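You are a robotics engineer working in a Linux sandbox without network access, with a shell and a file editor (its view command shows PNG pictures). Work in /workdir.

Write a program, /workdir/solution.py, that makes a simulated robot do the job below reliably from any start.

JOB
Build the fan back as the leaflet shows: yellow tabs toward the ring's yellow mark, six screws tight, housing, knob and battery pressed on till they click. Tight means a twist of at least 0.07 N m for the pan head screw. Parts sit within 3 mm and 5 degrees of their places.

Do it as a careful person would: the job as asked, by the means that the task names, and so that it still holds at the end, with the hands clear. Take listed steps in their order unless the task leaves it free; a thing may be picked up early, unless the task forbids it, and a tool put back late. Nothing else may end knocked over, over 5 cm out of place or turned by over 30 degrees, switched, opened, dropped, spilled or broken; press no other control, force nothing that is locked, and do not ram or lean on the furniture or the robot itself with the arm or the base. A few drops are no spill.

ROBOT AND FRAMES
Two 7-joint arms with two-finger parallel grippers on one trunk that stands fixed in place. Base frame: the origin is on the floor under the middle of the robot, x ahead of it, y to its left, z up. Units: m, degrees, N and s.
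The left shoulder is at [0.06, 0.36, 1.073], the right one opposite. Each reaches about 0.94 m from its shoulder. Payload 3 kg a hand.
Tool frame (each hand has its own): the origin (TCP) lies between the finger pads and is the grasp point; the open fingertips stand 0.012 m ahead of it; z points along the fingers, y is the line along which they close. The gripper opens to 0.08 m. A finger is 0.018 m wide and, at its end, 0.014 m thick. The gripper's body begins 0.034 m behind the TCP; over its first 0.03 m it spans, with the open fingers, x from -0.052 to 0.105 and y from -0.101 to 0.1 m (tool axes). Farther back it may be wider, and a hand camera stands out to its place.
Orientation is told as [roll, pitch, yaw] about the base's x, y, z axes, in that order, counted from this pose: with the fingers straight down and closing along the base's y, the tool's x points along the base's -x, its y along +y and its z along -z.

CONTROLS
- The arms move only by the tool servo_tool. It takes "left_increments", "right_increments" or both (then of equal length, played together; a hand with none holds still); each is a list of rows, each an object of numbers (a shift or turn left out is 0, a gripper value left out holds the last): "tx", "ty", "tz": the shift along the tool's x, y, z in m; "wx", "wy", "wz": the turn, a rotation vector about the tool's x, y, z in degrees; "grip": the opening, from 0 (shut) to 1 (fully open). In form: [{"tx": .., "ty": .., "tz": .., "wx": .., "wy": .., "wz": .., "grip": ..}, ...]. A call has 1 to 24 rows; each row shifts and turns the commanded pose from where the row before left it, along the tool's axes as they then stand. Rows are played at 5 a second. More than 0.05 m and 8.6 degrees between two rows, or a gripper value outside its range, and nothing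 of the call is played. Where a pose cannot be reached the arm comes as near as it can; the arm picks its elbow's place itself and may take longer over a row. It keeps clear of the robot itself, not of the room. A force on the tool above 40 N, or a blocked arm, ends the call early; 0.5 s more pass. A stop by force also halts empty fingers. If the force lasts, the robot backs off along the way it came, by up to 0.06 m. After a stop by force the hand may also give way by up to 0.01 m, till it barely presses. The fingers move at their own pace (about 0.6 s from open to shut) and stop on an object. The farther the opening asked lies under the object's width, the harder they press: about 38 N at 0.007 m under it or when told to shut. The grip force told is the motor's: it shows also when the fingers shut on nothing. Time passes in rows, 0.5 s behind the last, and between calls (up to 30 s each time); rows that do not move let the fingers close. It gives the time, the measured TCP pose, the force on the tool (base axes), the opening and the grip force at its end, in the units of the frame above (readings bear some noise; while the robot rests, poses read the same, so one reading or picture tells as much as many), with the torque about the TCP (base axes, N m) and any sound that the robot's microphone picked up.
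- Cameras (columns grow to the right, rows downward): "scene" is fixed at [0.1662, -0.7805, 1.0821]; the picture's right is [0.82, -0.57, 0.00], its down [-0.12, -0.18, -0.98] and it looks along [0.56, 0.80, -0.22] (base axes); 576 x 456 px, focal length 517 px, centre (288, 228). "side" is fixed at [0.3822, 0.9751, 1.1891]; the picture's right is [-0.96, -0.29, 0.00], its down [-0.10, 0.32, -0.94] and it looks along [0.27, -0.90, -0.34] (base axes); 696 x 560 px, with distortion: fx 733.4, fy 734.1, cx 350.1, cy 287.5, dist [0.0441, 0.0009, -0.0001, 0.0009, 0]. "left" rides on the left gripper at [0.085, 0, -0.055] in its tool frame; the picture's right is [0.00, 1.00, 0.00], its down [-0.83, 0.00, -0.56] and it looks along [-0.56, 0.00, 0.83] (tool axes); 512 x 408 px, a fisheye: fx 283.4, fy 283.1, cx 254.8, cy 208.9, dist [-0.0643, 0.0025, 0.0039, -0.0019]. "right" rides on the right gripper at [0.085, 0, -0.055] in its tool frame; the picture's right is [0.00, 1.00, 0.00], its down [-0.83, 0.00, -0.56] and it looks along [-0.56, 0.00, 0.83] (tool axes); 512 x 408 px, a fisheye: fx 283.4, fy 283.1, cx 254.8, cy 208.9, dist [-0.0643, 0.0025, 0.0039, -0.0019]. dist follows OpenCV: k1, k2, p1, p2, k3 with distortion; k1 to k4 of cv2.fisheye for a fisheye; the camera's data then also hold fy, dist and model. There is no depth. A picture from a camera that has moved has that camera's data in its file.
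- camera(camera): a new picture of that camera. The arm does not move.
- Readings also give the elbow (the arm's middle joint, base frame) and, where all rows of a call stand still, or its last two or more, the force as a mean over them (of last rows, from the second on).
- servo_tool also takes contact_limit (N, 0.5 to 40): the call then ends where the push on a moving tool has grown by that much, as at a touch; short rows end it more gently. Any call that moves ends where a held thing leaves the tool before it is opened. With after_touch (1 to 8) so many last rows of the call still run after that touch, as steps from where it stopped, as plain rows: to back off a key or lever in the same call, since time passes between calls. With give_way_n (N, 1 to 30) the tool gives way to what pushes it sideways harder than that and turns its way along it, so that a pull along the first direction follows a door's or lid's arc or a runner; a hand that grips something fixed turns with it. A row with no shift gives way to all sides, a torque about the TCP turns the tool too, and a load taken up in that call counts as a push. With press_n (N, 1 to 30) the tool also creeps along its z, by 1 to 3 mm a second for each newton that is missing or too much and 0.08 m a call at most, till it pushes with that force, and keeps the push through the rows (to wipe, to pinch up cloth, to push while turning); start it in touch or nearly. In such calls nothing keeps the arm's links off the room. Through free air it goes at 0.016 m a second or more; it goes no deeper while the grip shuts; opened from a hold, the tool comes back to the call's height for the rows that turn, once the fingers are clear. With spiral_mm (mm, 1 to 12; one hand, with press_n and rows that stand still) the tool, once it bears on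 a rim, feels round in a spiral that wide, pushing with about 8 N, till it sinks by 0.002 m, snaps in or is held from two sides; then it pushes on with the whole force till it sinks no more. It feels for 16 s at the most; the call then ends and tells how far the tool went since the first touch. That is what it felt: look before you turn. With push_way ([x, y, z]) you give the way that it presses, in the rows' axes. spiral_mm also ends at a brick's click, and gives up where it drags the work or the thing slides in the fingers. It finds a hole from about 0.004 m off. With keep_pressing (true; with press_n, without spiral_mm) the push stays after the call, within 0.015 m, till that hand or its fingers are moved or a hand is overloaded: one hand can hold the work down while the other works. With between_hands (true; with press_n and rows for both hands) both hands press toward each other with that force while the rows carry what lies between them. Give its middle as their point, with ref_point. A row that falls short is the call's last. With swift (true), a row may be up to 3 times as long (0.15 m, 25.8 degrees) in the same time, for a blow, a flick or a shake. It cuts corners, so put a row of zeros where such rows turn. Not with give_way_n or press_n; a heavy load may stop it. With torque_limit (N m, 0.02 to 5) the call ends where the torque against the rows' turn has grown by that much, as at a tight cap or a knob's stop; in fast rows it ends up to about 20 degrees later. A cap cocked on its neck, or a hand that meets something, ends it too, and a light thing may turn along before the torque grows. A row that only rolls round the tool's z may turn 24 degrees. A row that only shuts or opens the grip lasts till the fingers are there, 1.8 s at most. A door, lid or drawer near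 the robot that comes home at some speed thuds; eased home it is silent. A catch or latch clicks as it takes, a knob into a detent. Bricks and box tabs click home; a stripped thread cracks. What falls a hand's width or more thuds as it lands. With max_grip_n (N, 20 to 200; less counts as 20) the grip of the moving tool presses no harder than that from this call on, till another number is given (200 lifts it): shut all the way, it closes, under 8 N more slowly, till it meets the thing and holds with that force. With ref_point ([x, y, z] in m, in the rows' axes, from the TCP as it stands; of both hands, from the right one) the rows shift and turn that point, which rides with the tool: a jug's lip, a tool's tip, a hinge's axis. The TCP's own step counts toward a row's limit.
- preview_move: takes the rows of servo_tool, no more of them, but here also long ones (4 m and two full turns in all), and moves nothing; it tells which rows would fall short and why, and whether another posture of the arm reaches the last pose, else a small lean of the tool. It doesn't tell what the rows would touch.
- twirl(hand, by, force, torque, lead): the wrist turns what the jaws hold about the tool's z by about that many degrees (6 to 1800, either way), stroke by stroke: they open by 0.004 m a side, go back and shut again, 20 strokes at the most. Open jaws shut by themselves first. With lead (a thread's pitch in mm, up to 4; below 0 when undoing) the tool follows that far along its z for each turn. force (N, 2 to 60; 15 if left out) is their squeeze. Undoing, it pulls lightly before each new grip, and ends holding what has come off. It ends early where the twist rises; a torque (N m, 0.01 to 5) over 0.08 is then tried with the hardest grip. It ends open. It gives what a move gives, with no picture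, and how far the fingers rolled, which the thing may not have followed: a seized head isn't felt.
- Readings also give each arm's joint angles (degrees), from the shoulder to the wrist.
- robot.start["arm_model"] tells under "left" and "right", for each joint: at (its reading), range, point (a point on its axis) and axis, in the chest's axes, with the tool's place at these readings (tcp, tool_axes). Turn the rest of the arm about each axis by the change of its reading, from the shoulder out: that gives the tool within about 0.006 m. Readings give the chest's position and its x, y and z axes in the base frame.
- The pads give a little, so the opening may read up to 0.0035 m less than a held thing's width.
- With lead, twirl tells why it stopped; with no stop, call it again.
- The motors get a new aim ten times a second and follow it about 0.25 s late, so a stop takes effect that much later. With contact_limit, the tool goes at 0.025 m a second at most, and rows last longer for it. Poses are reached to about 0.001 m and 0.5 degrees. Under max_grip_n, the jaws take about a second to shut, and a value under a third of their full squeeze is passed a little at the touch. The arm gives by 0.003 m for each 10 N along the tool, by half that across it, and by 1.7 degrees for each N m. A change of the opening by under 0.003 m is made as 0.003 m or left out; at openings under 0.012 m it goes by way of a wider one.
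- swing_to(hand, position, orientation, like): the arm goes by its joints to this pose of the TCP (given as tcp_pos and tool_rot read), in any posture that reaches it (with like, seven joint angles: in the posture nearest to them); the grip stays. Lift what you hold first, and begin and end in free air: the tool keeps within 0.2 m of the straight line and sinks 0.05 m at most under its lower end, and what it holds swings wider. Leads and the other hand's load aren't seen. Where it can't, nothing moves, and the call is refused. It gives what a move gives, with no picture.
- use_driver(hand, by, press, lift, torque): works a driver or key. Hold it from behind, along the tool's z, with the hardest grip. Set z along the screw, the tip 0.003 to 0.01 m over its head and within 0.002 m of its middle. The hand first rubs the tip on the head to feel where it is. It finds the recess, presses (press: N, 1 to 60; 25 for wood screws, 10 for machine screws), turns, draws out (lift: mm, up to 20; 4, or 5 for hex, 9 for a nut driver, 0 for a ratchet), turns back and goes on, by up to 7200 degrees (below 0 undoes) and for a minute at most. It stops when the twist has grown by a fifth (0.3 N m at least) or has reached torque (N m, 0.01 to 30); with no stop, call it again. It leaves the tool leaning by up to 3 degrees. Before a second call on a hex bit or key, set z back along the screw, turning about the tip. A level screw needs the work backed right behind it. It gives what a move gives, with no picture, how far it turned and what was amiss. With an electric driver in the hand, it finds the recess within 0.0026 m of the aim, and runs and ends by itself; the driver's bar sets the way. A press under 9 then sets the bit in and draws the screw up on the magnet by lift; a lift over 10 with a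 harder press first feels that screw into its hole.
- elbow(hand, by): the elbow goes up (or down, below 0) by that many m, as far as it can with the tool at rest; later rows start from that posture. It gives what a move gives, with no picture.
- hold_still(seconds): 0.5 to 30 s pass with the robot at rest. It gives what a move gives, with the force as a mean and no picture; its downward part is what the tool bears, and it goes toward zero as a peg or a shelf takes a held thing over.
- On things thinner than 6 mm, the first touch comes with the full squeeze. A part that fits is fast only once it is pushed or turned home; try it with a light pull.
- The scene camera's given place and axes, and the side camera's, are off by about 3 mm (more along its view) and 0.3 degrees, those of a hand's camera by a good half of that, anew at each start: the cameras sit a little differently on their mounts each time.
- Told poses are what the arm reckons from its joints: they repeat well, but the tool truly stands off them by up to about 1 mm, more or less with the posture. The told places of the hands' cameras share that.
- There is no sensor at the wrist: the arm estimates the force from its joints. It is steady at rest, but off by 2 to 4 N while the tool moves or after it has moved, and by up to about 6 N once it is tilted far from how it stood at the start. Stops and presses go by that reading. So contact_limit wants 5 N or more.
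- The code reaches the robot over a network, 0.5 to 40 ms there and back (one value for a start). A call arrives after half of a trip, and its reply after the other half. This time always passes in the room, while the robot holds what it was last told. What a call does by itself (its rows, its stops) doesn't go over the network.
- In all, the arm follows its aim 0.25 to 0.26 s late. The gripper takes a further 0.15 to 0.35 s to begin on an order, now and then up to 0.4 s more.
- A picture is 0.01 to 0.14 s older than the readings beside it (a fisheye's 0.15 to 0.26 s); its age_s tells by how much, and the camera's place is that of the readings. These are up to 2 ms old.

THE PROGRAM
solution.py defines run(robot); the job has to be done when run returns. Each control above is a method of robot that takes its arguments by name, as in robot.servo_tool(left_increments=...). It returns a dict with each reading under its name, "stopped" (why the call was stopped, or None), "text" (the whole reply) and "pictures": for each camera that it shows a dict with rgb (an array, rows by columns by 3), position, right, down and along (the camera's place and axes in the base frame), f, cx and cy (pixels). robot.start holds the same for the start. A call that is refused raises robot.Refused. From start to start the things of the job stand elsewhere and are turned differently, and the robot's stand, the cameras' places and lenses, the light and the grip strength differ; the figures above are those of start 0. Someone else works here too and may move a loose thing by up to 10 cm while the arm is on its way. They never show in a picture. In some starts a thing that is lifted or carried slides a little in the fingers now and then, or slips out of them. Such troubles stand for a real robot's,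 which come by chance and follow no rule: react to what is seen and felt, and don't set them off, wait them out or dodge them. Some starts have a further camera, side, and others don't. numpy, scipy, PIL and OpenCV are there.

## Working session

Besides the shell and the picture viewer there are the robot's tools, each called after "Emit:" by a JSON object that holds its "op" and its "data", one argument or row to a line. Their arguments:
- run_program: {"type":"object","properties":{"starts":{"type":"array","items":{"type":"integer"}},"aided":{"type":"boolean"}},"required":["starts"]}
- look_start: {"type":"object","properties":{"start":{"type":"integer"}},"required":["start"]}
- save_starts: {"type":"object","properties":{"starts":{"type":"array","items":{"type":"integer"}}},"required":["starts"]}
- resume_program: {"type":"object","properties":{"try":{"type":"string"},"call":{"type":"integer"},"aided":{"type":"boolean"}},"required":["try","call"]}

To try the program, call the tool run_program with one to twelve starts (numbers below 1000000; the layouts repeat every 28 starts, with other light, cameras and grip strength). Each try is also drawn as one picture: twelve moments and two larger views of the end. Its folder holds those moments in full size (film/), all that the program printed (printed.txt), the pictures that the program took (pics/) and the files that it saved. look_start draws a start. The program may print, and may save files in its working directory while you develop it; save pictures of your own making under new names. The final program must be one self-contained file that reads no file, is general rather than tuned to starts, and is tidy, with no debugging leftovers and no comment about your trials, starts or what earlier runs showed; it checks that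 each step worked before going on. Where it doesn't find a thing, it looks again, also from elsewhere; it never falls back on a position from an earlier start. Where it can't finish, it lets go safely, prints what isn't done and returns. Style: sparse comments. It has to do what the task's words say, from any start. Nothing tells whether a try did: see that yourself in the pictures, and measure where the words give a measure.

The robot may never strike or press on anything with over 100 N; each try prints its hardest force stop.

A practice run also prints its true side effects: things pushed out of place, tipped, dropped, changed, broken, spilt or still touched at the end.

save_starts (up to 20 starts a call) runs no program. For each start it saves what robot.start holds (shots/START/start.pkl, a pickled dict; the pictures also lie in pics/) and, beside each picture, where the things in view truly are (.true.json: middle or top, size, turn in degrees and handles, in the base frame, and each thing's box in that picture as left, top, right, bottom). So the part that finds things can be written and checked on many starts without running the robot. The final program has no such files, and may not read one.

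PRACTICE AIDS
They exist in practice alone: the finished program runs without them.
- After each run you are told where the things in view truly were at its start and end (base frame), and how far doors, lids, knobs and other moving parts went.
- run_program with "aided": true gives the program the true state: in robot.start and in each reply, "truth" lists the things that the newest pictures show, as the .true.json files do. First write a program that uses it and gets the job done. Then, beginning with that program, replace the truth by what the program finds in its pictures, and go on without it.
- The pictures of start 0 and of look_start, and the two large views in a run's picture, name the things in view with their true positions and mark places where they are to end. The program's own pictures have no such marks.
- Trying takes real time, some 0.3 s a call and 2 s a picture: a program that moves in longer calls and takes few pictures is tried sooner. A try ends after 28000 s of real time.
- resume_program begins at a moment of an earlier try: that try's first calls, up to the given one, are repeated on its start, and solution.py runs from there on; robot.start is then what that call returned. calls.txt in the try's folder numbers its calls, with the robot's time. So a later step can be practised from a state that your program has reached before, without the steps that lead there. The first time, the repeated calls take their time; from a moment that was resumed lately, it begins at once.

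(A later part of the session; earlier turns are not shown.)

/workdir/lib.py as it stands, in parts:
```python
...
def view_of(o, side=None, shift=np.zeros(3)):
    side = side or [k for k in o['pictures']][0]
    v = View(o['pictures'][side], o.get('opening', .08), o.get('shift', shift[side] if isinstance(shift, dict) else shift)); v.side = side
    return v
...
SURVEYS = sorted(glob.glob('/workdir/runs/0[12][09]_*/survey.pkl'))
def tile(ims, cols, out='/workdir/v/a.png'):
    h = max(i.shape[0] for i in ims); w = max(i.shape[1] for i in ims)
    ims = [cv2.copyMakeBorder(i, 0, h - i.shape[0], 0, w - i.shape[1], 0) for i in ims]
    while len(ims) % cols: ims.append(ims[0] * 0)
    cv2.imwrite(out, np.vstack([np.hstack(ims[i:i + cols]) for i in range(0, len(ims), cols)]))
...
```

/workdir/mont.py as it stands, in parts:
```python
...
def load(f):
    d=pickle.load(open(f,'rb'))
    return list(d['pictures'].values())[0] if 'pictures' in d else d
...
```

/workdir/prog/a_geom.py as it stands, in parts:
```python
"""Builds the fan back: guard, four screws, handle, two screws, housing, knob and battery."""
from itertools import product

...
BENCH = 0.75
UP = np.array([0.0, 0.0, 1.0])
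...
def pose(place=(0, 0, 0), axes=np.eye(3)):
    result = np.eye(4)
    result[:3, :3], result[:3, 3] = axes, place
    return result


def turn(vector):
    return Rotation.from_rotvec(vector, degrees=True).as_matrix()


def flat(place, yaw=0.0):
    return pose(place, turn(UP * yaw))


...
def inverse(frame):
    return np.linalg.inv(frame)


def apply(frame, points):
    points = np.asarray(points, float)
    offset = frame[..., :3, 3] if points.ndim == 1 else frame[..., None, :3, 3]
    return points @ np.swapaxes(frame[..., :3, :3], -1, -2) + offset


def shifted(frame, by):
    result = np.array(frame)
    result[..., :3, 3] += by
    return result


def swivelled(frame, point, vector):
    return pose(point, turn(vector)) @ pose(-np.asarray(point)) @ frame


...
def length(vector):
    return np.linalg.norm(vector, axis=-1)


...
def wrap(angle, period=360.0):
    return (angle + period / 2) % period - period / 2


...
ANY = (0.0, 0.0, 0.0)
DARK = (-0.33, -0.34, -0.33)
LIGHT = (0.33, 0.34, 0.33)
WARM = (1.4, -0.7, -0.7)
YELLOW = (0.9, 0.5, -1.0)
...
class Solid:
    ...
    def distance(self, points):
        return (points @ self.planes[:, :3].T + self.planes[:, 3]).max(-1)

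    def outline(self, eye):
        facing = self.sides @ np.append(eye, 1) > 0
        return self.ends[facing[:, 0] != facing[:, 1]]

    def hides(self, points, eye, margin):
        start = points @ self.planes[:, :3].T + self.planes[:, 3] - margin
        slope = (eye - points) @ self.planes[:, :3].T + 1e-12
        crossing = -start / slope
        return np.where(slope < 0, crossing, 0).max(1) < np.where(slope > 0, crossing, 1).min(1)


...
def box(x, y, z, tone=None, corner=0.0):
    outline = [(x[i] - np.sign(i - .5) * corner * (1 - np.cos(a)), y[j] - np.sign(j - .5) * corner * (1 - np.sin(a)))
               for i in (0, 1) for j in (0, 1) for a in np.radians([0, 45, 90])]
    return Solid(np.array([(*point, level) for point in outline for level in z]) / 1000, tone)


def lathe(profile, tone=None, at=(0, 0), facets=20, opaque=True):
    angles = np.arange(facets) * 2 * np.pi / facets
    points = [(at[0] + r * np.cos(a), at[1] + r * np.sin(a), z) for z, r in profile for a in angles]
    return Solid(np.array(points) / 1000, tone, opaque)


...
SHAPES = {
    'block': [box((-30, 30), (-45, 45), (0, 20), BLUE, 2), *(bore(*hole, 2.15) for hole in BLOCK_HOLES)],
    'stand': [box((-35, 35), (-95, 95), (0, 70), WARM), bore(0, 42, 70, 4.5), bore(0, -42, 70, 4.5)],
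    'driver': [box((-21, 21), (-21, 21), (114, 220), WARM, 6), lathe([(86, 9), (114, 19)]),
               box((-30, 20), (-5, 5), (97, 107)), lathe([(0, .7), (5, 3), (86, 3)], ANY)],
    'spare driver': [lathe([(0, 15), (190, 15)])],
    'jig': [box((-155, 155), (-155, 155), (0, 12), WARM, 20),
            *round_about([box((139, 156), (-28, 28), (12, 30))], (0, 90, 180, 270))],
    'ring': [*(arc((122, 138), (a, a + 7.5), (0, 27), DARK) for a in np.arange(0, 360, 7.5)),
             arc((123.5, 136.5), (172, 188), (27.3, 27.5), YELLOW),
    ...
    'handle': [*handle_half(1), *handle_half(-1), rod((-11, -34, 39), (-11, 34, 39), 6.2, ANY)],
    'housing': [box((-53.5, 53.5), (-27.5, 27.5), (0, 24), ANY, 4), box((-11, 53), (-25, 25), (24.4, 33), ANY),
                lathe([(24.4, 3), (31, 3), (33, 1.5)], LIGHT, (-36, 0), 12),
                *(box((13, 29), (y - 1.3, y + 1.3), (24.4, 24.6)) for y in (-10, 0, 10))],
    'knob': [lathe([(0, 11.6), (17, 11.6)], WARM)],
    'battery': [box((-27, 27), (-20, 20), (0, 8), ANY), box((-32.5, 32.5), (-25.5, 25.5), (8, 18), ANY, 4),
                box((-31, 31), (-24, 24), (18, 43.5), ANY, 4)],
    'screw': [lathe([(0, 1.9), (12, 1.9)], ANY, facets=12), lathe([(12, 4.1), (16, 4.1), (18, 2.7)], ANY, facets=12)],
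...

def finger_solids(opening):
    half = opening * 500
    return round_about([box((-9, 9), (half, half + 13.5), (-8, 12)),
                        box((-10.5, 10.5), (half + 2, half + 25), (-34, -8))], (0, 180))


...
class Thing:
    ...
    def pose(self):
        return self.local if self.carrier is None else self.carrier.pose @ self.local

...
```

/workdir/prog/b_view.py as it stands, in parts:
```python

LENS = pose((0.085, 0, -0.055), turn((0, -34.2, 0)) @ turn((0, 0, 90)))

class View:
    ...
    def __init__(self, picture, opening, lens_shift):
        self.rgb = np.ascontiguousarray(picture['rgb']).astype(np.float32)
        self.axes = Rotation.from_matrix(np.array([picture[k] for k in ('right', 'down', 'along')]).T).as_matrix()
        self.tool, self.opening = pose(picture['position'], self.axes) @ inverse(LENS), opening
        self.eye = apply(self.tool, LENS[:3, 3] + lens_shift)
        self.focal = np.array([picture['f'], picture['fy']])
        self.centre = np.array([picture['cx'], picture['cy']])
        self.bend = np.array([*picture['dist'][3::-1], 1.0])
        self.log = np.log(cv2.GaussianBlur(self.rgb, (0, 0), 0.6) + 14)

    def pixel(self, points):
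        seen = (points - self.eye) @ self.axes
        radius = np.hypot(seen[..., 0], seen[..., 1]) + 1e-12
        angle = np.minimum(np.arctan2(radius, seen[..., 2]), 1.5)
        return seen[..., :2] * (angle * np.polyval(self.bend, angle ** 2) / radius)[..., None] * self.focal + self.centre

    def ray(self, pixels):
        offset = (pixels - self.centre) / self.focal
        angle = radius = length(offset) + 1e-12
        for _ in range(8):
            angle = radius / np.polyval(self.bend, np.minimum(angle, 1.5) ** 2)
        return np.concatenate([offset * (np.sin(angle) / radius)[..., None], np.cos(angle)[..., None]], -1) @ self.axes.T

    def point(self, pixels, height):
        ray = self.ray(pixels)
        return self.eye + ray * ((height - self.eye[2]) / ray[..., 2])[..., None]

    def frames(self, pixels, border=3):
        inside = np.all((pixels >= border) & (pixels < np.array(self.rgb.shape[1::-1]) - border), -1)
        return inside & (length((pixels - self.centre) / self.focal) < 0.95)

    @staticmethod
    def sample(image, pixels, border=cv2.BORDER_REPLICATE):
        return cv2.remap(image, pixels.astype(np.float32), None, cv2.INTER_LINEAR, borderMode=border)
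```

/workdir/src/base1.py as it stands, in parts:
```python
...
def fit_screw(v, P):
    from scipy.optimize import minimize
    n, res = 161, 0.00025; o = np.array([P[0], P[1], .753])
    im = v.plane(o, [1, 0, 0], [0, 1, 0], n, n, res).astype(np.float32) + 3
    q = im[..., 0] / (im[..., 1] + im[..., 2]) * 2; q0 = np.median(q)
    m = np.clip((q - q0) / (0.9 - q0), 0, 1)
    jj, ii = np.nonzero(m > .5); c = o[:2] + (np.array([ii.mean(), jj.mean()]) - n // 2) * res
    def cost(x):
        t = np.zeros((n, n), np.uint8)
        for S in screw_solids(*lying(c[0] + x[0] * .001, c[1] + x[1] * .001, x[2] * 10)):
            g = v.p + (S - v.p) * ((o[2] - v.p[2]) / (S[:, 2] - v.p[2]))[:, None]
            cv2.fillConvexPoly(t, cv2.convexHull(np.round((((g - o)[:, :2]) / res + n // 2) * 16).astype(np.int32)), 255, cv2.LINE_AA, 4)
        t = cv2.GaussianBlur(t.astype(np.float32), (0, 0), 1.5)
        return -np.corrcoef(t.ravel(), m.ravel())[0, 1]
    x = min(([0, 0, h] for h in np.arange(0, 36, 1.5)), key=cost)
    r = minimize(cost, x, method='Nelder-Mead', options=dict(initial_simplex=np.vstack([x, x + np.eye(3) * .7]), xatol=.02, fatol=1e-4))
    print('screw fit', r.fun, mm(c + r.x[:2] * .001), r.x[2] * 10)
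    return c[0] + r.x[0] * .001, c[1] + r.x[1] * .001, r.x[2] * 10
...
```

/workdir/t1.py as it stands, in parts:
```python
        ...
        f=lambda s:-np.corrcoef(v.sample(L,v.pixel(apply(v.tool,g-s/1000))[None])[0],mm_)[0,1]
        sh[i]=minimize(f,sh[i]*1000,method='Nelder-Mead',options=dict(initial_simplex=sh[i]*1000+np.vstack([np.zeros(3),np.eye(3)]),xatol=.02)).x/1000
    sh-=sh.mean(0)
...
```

View /workdir/v/a.png

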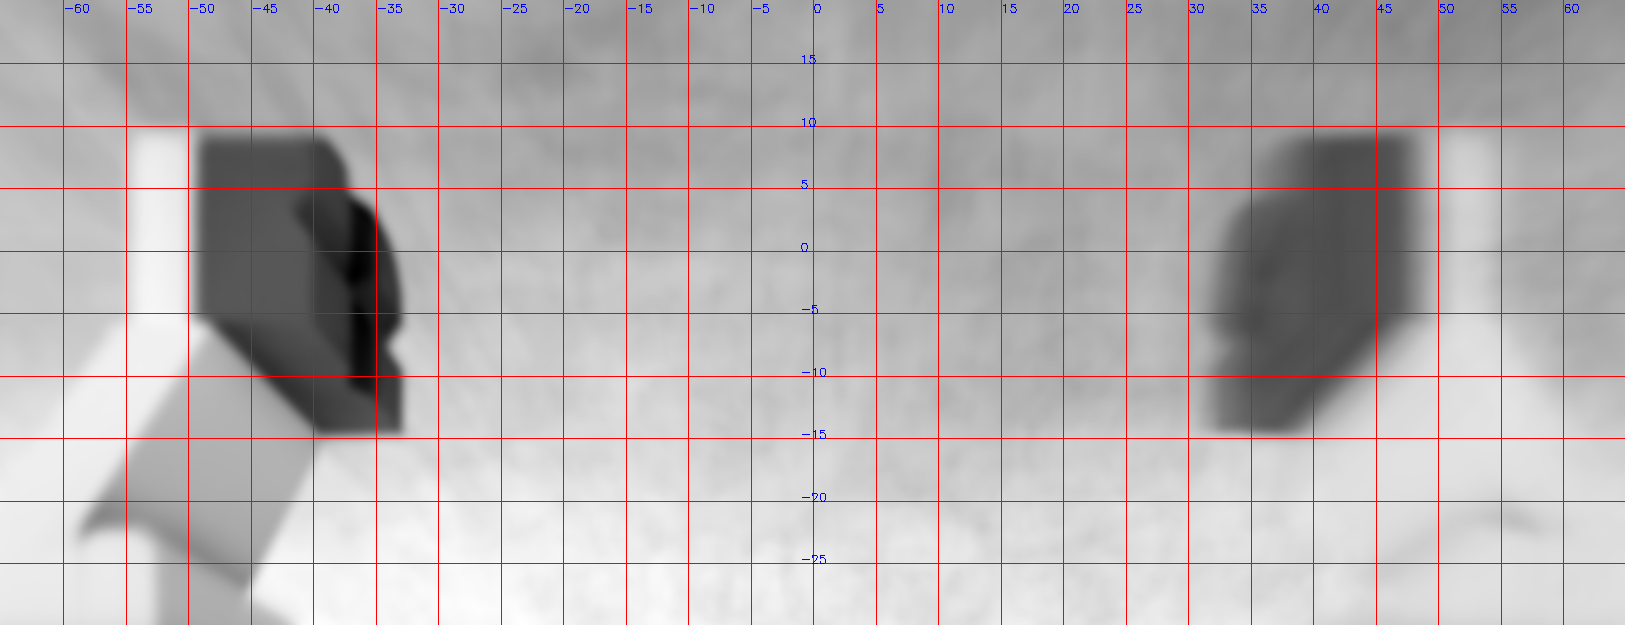

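```bash
cd /workdir; python3 - <<'E'
s=open('/workdir/prog/b_view.py').read()
s=s.replace("-34.2, 0","-34.22, 0")
s=s.replace("""        self.log = np.log(cv2.GaussianBlur(self.rgb, (0, 0), 0.6) + 14)
""","""        self.log = np.log(cv2.GaussianBlur(self.rgb, (0, 0), 0.7) + 14)
""")
a=s.index("    @staticmethod\n    def sample")
s=s[:a]+'''    @cached_property
    def open_pixels(self):
        """1 where the picture shows the room, 0 where it shows the hand itself or nothing."""
        pixels = np.dstack(np.meshgrid(*map(np.arange, self.rgb.shape[1::-1])))
        mask = self.frames(pixels).astype(np.uint8)
        mask[(self.ray(pixels) @ self.tool[:3, :3]) @ (0.36, 0, 0.93) < 0] = 0
        for solid in finger_solids(self.opening):
            cv2.fillConvexPoly(mask, cv2.convexHull(self.pixel(apply(self.tool, solid.points)).astype(np.int32)), 0)
        return cv2.erode(mask, np.ones((7, 7), np.uint8)).astype(np.float32)

    @cached_property
    def colours(self):
        red, blue = self.log[..., 0] - self.log[..., 1], self.log[..., 2] - self.log[..., 1]
        light = self.log.mean(2) - np.median(self.log[-8:, 200:312])
        tests = {'blue': (blue > 0.19) & (red < -0.15), 'mat': red < -0.36, 'orange': red > 0.33,
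                 'yellow': blue < -0.66, 'wood': (blue < -0.2) & (red > 0), 'pale': light > -0.12, 'grey': red < 9}
        label = np.argmax(list(tests.values()), 0)
        return {name: (label == i) * self.open_pixels for i, name in enumerate(tests)}

    def sample(self, image, points):
        return cv2.remap(image, self.pixel(points).astype(np.float32), None, cv2.INTER_LINEAR)
'''
open('/workdir/prog/b_view.py','w').write(s)
s=open('/workdir/prog/a_geom.py').read()
s=s.replace("from itertools import product","from functools import cached_property, lru_cache\nfrom itertools import product")
s=s.replace("def finger_solids","@lru_cache\ndef finger_solids")
a=s.index("    'housing':"); b=s.index("    'knob':")
s=s[:a]+"""    'housing': [box((-53.5, 53.5), (-27.5, 27.5), (0, 24), ANY, 4),
                lathe([(24.4, 3), (31, 3), (33, 1.5)], LIGHT, (-36, 0), 12),
                *(box(x, (-25, 25), (24.4, 33), ANY) for x in ((-11, -6.5), (48.5, 53))),
                *(box((-11, 53), y, (24.4, 33), ANY) for y in ((-25, -20.5), (20.5, 25))),
                *(box((13, 29), (y - 1.3, y + 1.3), (24.4, 24.6), LIGHT) for y in (-10, 0, 10))],
"""+s[b:]
s=s.replace("""    'jig': [box((-155, 155), (-155, 155), (0, 12), WARM, 20),
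""","""    'jig': [box((-155, 155), (-155, 155), (0, 12), WARM, 20),
            *(lathe([(12, 6), (16, 6)], at=at) for at in product((-137, 137), repeat=2)),
""")
open('/workdir/prog/a_geom.py','w').write(s)
E
cat > prog/b_wsight.py <<'E'


def edge_points(view, ends, inside, spacing=3.0):
    """Points along edges, with their normals in the picture, which point towards `inside`."""
    span = np.cumsum(np.append(0, np.minimum(length(np.diff(view.pixel(ends), axis=1))[:, 0], 500) + 1e-9))
    at = np.arange(spacing / 2, span[-1], spacing)
    index = np.searchsorted(span, at) - 1
    along = ends[index, 1] - ends[index, 0]
    points = ends[index, 0] + along * ((at - span[index]) / np.diff(span)[index])[:, None]
    pixels = view.pixel(points)
    normals = (view.pixel(points + along * 0.01) - pixels)[:, ::-1] * (1, -1)
    inward = np.sum(normals * (view.pixel(points + (inside - points) * 0.01) - pixels), 1)
    return points, normals * (np.sign(inward) / length(normals))[:, None]


def visible_outline(view, solids, frame, others):
    """Points, normals and tones of the part of an outline that the view should show."""
    eye = apply(inverse(frame), view.eye)
    pieces = []
    for number, solid in enumerate(solids):
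        if solid.tone is not None:
            points, normals = edge_points(view, apply(frame, solid.outline(eye)), apply(frame, solid.points.mean(0)))
            pieces.append(np.hstack([points, normals, np.tile([*solid.tone, number], (len(points), 1))]))
    found = np.vstack(pieces)
    found = found[view.frames(view.pixel(found[:, :3]), 4)]
    column, row = view.pixel(found[:, :3]).astype(int).T
    found = found[view.open_pixels[row, column] > 0]
    for group, place in [(solids, frame)] + [(other.solids, other.pose) for other in others]:
        points, eye = apply(inverse(place), found[:, :3]), apply(inverse(place), view.eye)
        hidden = np.zeros(len(found), bool)
        for number, solid in enumerate(group):
            if solid.opaque:
                hidden |= solid.hides(points, eye, 0.0002) & (found[:, 8] != number) if place is frame \
                    else solid.hides(points, eye, -0.001)
        found = found[~hidden]
    return found[:, :3], found[:, 3:5], found[:, 5:8]


def edge_strength(view, points, normals, tones, reach, step):
    """From 0 to 1, how much of an edge there is at each step along each normal."""
    offsets = np.arange(-reach, reach + 1) * step
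    line = view.pixel(points)[:, None] + normals[:, None] * offsets[:, None]
    colour = sum(cv2.remap(view.rgb, (line + side * normals[:, None, ::-1] * (1, -1)).astype(np.float32), None,
                           cv2.INTER_LINEAR, borderMode=cv2.BORDER_REPLICATE) for side in (-1, 0, 1)) / 3
    level = ndimage.gaussian_filter1d(colour, 2.5 / step, 1) + 14
    rise = ndimage.gaussian_filter1d(colour, 0.7 / step, 1, order=1) / step / level
    grey = rise.mean(2)
    either = np.sqrt(grey ** 2 + 3 * np.sum((rise - grey[..., None]) ** 2, 2))
    signed = np.maximum(np.einsum('ijk,ik->ij', rise, tones), 0)
    strength = np.where(tones.any(1)[:, None], signed, either) * level.mean(2)
    return strength / (ndimage.maximum_filter1d(strength, int(5 / step) | 1, 1) + 0.04 * level.mean(2))


def align(outline, frame, views, motions, pivot=(0, 0, 0)):
    """Moves a frame by up to each of the motions (shift, turn) until its outline lies on edges."""
    motions = np.array(motions, float)
    count = {1: 41, 2: 25, 3: 15}.get(len(motions), 9)
    trials = np.array(list(product(np.linspace(-1, 1, count), repeat=len(motions))), np.float32)
    for _ in range(4):
        centre, score, total = apply(frame, pivot), np.zeros(len(trials)), 0
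        for view in views:
            points, normals, tones = outline(view, frame)
            if len(points) < 6:
                continue
            points, normals, tones = (a[::len(a) // 400 + 1] for a in (points, normals, tones))
            moves = motions[:, None, :3] + np.cross(np.radians(motions[:, None, 3:]), points - centre)
            rates = np.sum((view.pixel(points + moves * 0.01) - view.pixel(points)) * normals, 2) * 100
            widest = np.abs(rates).sum(0).max()
            step = np.clip(widest / 30, 0.12, 1.0)
            reach = int((widest + 6) / step)
            strength = edge_strength(view, points, normals, tones, reach, step)
            blur = np.median(length(rates.T)) / count / step
            strength = ndimage.gaussian_filter1d(strength, max(0.6 * blur, 0.01), 1)
            score += strength[np.arange(len(points)), np.rint(trials @ rates / step).astype(int) + reach].sum(1)
            total += len(points)
        if not total:
            return frame, 0.0
        move = trials[np.argmax(score / total - 0.002 * length(trials) ** 2)] @ motions
        frame = shifted(swivelled(frame, centre, move[3:]), move[:3])
        motions = motions / 3.3
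    return frame, score.max() / total


def sliding(shift, yaw=0):
    return [(shift, 0, 0, 0, 0, 0), (0, shift, 0, 0, 0, 0)] + [(0, 0, 0, 0, 0, yaw)] * bool(yaw)


def fit(solids, frame, views, motions, others=(), pivot=(0, 0, 0)):
    return align(lambda view, trial: visible_outline(view, solids, trial, others), frame, views, motions, pivot)


PAD_EDGES = np.array([[(9, 40.5, 9.4), (9, 48.5, 9.4)], [(9, 49.2, 8.5), (9, 49.2, -4.5)],
                      [(9, 47.3, -6.3), (9, 40.0, -14.0)], [(9, 38.5, -14.7), (9, 33.5, -14.7)]]) / 1000


def lens_shift(views):
    """How far a camera sits from its told place, from where it shows the pads of the open fingers."""
    def pads(view, frame):
        found = [edge_points(view, apply(view.tool @ frame, PAD_EDGES * (1, side, 1)),
                             apply(view.tool @ frame, (0.009, 0.041 * side, -0.003)), 1.5) for side in (1, -1)]
        points, normals = map(np.vstack, zip(*found))
        return points, normals, np.tile(DARK, (len(points), 1))
    frame, score = align(pads, np.eye(4), views, [(0, .007, 0, 0, 0, 0), (.004, 0, .0055, 0, 0, 0), (-.008, 0, .006, 0, 0, 0)])
    return -frame[:3, 3], score


def plane_points(centre, half, cell, height):
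    x, y = (centre[i] + np.arange(-int(half[i] / cell), int(half[i] / cell) + 1) * cell for i in (0, 1))
    return np.stack(np.meshgrid(x, y, [height]), -1)[:, :, 0].astype(np.float32)


def colour_map(views, points, colour):
    """How surely the views agree that there is something of that colour at the points."""
    votes = sum(view.sample(np.dstack([view.colours[colour], view.colours['mat'], view.open_pixels]), points)
                for view in views)
    return votes[..., 0] / (votes @ np.float32([0.7, 1.7, 0.3]) + 0.01)


# For each kind: the height it rests at above the bench, and the colours of its cross-sections, in mm.
CUES = {
    'block': (0, [(12, 'blue')]), 'stand': (0, [(15, 'wood'), (62, 'wood')]), 'jig': (0, [(8, 'wood')]),
    'ring': (12, [(20, 'grey'), (27.4, 'yellow')]), 'guard': (0, [(66, 'yellow'), (66, 'grey')]),
    'housing': (0, [(14, 'grey')]), 'battery': (0, [(16, 'grey'), (38, 'grey')]),
    'handle': (0, [(1.5, 'grey'), (39, 'grey')]), 'knob': (0, [(10, 'orange')]),
}


def likely_poses(kind, views, centre, half, floor, taken, count=3):
    """The best matches of a kind's cross-sections with the colours seen, outside the things taken."""
    cell, yaws = 0.003, np.arange(0, 360, 10 if kind != 'knob' else 360)
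    radius = max(length(solid.points[:, :2]).max() for solid in SHAPES[kind]) + 0.012
    scores = 0
    for height, colour in CUES[kind][1]:
        points = plane_points(centre, half, cell, floor + height / 1000)
        seen = colour_map(views, points, colour)
        for thing in taken:
            corners = np.vstack([apply(thing.pose, solid.points) for solid in thing.solids])
            cv2.fillConvexPoly(seen, cv2.convexHull(np.rint((corners - points[0, 0])[:, :2] / cell).astype(np.int32)), 0)
        patch = plane_points((0, 0), (radius, radius), cell, height / 1000)
        inside = np.any([solid.distance(patch) < 0 for solid in SHAPES[kind]
                         if (solid.tone == YELLOW) == (colour == 'yellow')], 0)
        border = ndimage.binary_dilation(inside, iterations=3) & ~inside
        pattern = (inside / inside.sum() - border / border.sum()).astype(np.float32)
        middle = (len(pattern) // 2,) * 2
        scores += np.array([cv2.filter2D(seen, -1, cv2.warpAffine(
            pattern, cv2.getRotationMatrix2D(middle, -float(yaw), 1), pattern.shape)) for yaw in yaws])
    scores /= len(CUES[kind][1])
    for _ in range(count):
        k, row, column = np.unravel_index(scores.argmax(), scores.shape)
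        yield flat([*points[row, column, :2], floor], yaws[k]), scores[k, row, column]
        scores[np.abs(wrap(yaws - yaws[k])) < 45, max(row - 6, 0):row + 7, max(column - 6, 0):column + 7] = -1


def best_views(views, point, count=3):
    seeing = [view for view in views if view.sample(view.open_pixels, point[None, None])[0, 0] > 0.5]
    return sorted(seeing, key=lambda view: length(view.eye - point))[:count]


def find(kind, views, centre, half, others, floor=None):
    """The pose of a thing of that kind in the region, or None."""
    taken = [thing for thing in others if floor is None and kind != 'ring']
    floor = BENCH + CUES[kind][0] / 1000 if floor is None else floor
    results = []
    for rough, match in likely_poses(kind, views, centre, half, floor, taken):
        if match > 0.22:
            frame, score = fit(SHAPES[kind], rough, best_views(views, rough[:3, 3]), sliding(0.008, 8), others)
            results.append((score + 0.3 * match, score, match, frame))
    if results:
        _, score, match, frame = max(results, key=lambda result: result[0])
        note('find', kind, [np.round(r[1:3], 2).tolist() for r in results])
        if score > 0.38:
            return frame
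    return None


def label_is_reversed(view, battery):
    """The battery's large lettering belongs on its +y half."""
    top = view.sample(view.log.mean(2), apply(battery, plane_points((0, 0), (0.021, 0.015), 0.0003, 0.044)))
    ink = np.abs(top - np.median(top, 0)).mean(1)
    return ink[len(ink) // 2:].sum() < ink[:len(ink) // 2].sum()


def lying_screw(neck, heading):
    """A screw's frame has its origin at the tip. It lies on the rim of its head and on its tip."""
    return flat(neck, heading) @ pose(axes=turn((0, -79.1, 0))) @ pose((0, 0, -0.012))


def inverted_screw(foot):
    return pose(foot + UP * 0.018, turn((180, 0, 0)))


def shadow(view, corners, points):
    """The polygon that a solid covers in a horizontal grid, in sixteenths of a cell."""
    drop = np.maximum(view.eye[2] - corners[:, 2], 0.01)
    cast = view.eye + (corners - view.eye) * ((view.eye[2] - points[0, 0, 2]) / drop)[:, None]
    return cv2.convexHull(np.rint((cast - points[0, 0])[:, :2] / (points[0, 1, 0] - points[0, 0, 0]) * 16).astype(np.int32))


def metal_map(view, points, support, others):
    """How grey each point looks against what it lies on (the mat if support is None), and where that shows."""
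    cell = points[0, 1, 0] - points[0, 0, 0]
    clear = np.full(points.shape[:2], support is None, np.uint8)
    if support is not None:
        corners = apply(support.pose, support.solids[0].points)
        cv2.fillConvexPoly(clear, shadow(view, corners[corners[:, 2] > BENCH + 0.005], points), 1, shift=4)
    for thing in others:
        for solid in thing.solids:
            corners = apply(thing.pose, solid.points)
            if corners[:, 2].max() > points[0, 0, 2] - 0.002:
                cv2.fillConvexPoly(clear, shadow(view, corners, points), 0, shift=4)
    clear = cv2.erode(clear, np.ones((int(0.0024 / cell) + 2 | 1,) * 2, np.uint8)) > 0
    clear &= view.sample(view.open_pixels, points) > 0.99
    ground = clear & (view.sample(view.colours['mat' if support is None else CUES[support.kind][1][0][1]], points) > 0.9)
    if ground.sum() < 50:
        return np.zeros(clear.shape, np.float32), ground
    rgb = view.sample(view.rgb, points) + 3
    tint = rgb / rgb.sum(2, keepdims=True)
    usual = np.median(tint[ground], 0)
    return np.clip((tint - usual) @ (1 / 3 - usual) / np.sum((1 / 3 - usual) ** 2), 0, 0.85) * clear, clear


def top_of(support):
    return BENCH + (0 if support is None else support.solids[0].points[:, 2].max())


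def screw_spots(views, centre, half, support, others):
    """Places where the views show a speck of metal, the clearest first."""
    points = plane_points(centre, half, 0.001, top_of(support) + 0.003)
    metal, weight = 0, 1e-6
    for view in views:
        grey, clear = metal_map(view, points, support, others)
        worth = clear * (view.eye[2] - BENCH) ** 2 / length(points - view.eye) ** 5 / 20
        metal, weight = metal + cv2.GaussianBlur(grey, (0, 0), 1.5) * worth, weight + worth
    metal = metal / (weight + 0.05)
    labels, _ = ndimage.label(metal > 0.17)
    spots = []
    for number, area in enumerate(ndimage.find_objects(labels), 1):
        amount = metal[area] * (labels[area] == number)
        if amount.sum() > 7 and max(amount.shape) < 45:
            spots.append((amount.sum(), np.tensordot(amount, points[area], 2) / amount.sum()))
    note('spots', [int(s[0]) for s in spots])
    return [spot for _, spot in sorted(spots, key=lambda item: -item[0])]


def fit_loose_screw(view, spot, support, others):
    """The pose of a screw that lies, or stands on its head, near the spot, and how well it matches."""
    floor = top_of(support)
    points = plane_points(spot, (0.025, 0.025), 0.0003, floor + 0.003)
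    metal, clear = metal_map(view, points, support, others)
    nearby = cv2.GaussianBlur(metal, (0, 0), 9) * np.exp(-(length(points - spot) / 0.025) ** 2)
    if nearby.max() < 0.12:
        return None, 0.0
    middle = points.reshape(-1, 3)[nearby.argmax()]
    clear &= length(points - middle) < 0.018

    def placed(x):
        foot = np.array([middle[0] + x[0] / 1000, middle[1] + x[1] / 1000, floor])
        return lying_screw(foot + UP * 0.0041, x[2] * 10) if len(x) == 3 else inverted_screw(foot)

    def mismatch(x):
        drawn = np.zeros(metal.shape, np.uint8)
        for solid in SHAPES['screw']:
            cv2.fillConvexPoly(drawn, shadow(view, apply(placed(x), solid.points), points), 255, cv2.LINE_AA, 4)
        drawn = cv2.GaussianBlur(drawn.astype(np.float32), (0, 0), 1.5)[clear]
        return -np.corrcoef(drawn, metal[clear])[0, 1] if drawn.any() else 0.0

    lying = sorted(([np.cos(h * np.pi / 18), np.sin(h * np.pi / 18), h] for h in np.arange(0, 36, 1.5)), key=mismatch)
    results = [minimize(mismatch, x, method='Nelder-Mead', options={
        'initial_simplex': np.vstack([x, x + np.eye(len(x))]), 'xatol': 0.03, 'fatol': 1e-3})
        for x in (lying[0], [lying[0][0] * 4, lying[0][1] * 4, lying[0][2] + 18], [0, 0])]
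    note('screw fit', [round(-r.fun, 2) for r in results])
    best = min(results, key=lambda result: result.fun)
    return placed(best.x), -best.fun
E
cat >> lib.py <<'E'
NOTES = []
def note(*a): NOTES.append(a)
E
cat > t2.py <<'E'
from lib import *
V=[view_of(pickle.load(open(f'shots/{s}/start.pkl','rb')),h) for s in range(28) for h in ('left','right')]
t=time.time(); r=[lens_shift([v]) for v in V]; print(time.time()-t)
s=np.array([a for a,b in r])*1000; print(s.mean(0).round(2),np.median(s,0).round(2),s.std(0).round(2),abs(s).max(0).round(2),np.percentile([b for a,b in r],[0,10,50]).round(2))
for f in SURVEYS:
    P=pickle.load(open(f,'rb')); a=np.array([lens_shift([view_of(o,'right')])[0] for o in P if 'right' in o['pictures']])*1000
    print(f[-20:-11],a.mean(0).round(2),a.std(0).round(2))
E
python3 t2.py
```

```text
2.2520618438720703
[ 0.44  0.11 -0.47] [ 1.09  0.21 -0.75] [3.33 1.54 3.55] [7.04 4.05 6.5 ] [0.07 0.09 0.16]
9_start32 [0.29 0.45 2.94] [3.31 2.67 1.68]
9_start36 [0.08 0.52 4.24] [1.45 1.38 1.61]
0_start37 [-2.23 -1.14  3.12] [1.7  1.95 0.74]
0_start43 [-1.82 -0.68 -1.95] [1.74 2.11 0.35]
0_start44 [-1.84 -1.35 -2.05] [2.23 1.73 0.29]
0_start49 [1.42 0.83 3.1 ] [2.62 1.47 1.56]
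0_start55 [-2.21 -1.03 -1.09] [2.78 2.21 1.17]
```

```bash
cd /workdir && ls && wc -l prog/*
```

```text
lib.py
m1.py
meas.py
mont.py
pics
prog
runs
shots
solution.py
src
start0
t1.py
t2.py
tr.py
v
  251 prog/a_geom.py
   60 prog/b_view.py
  273 prog/b_wsight.py
  178 prog/c_arm.py
  762 total
```

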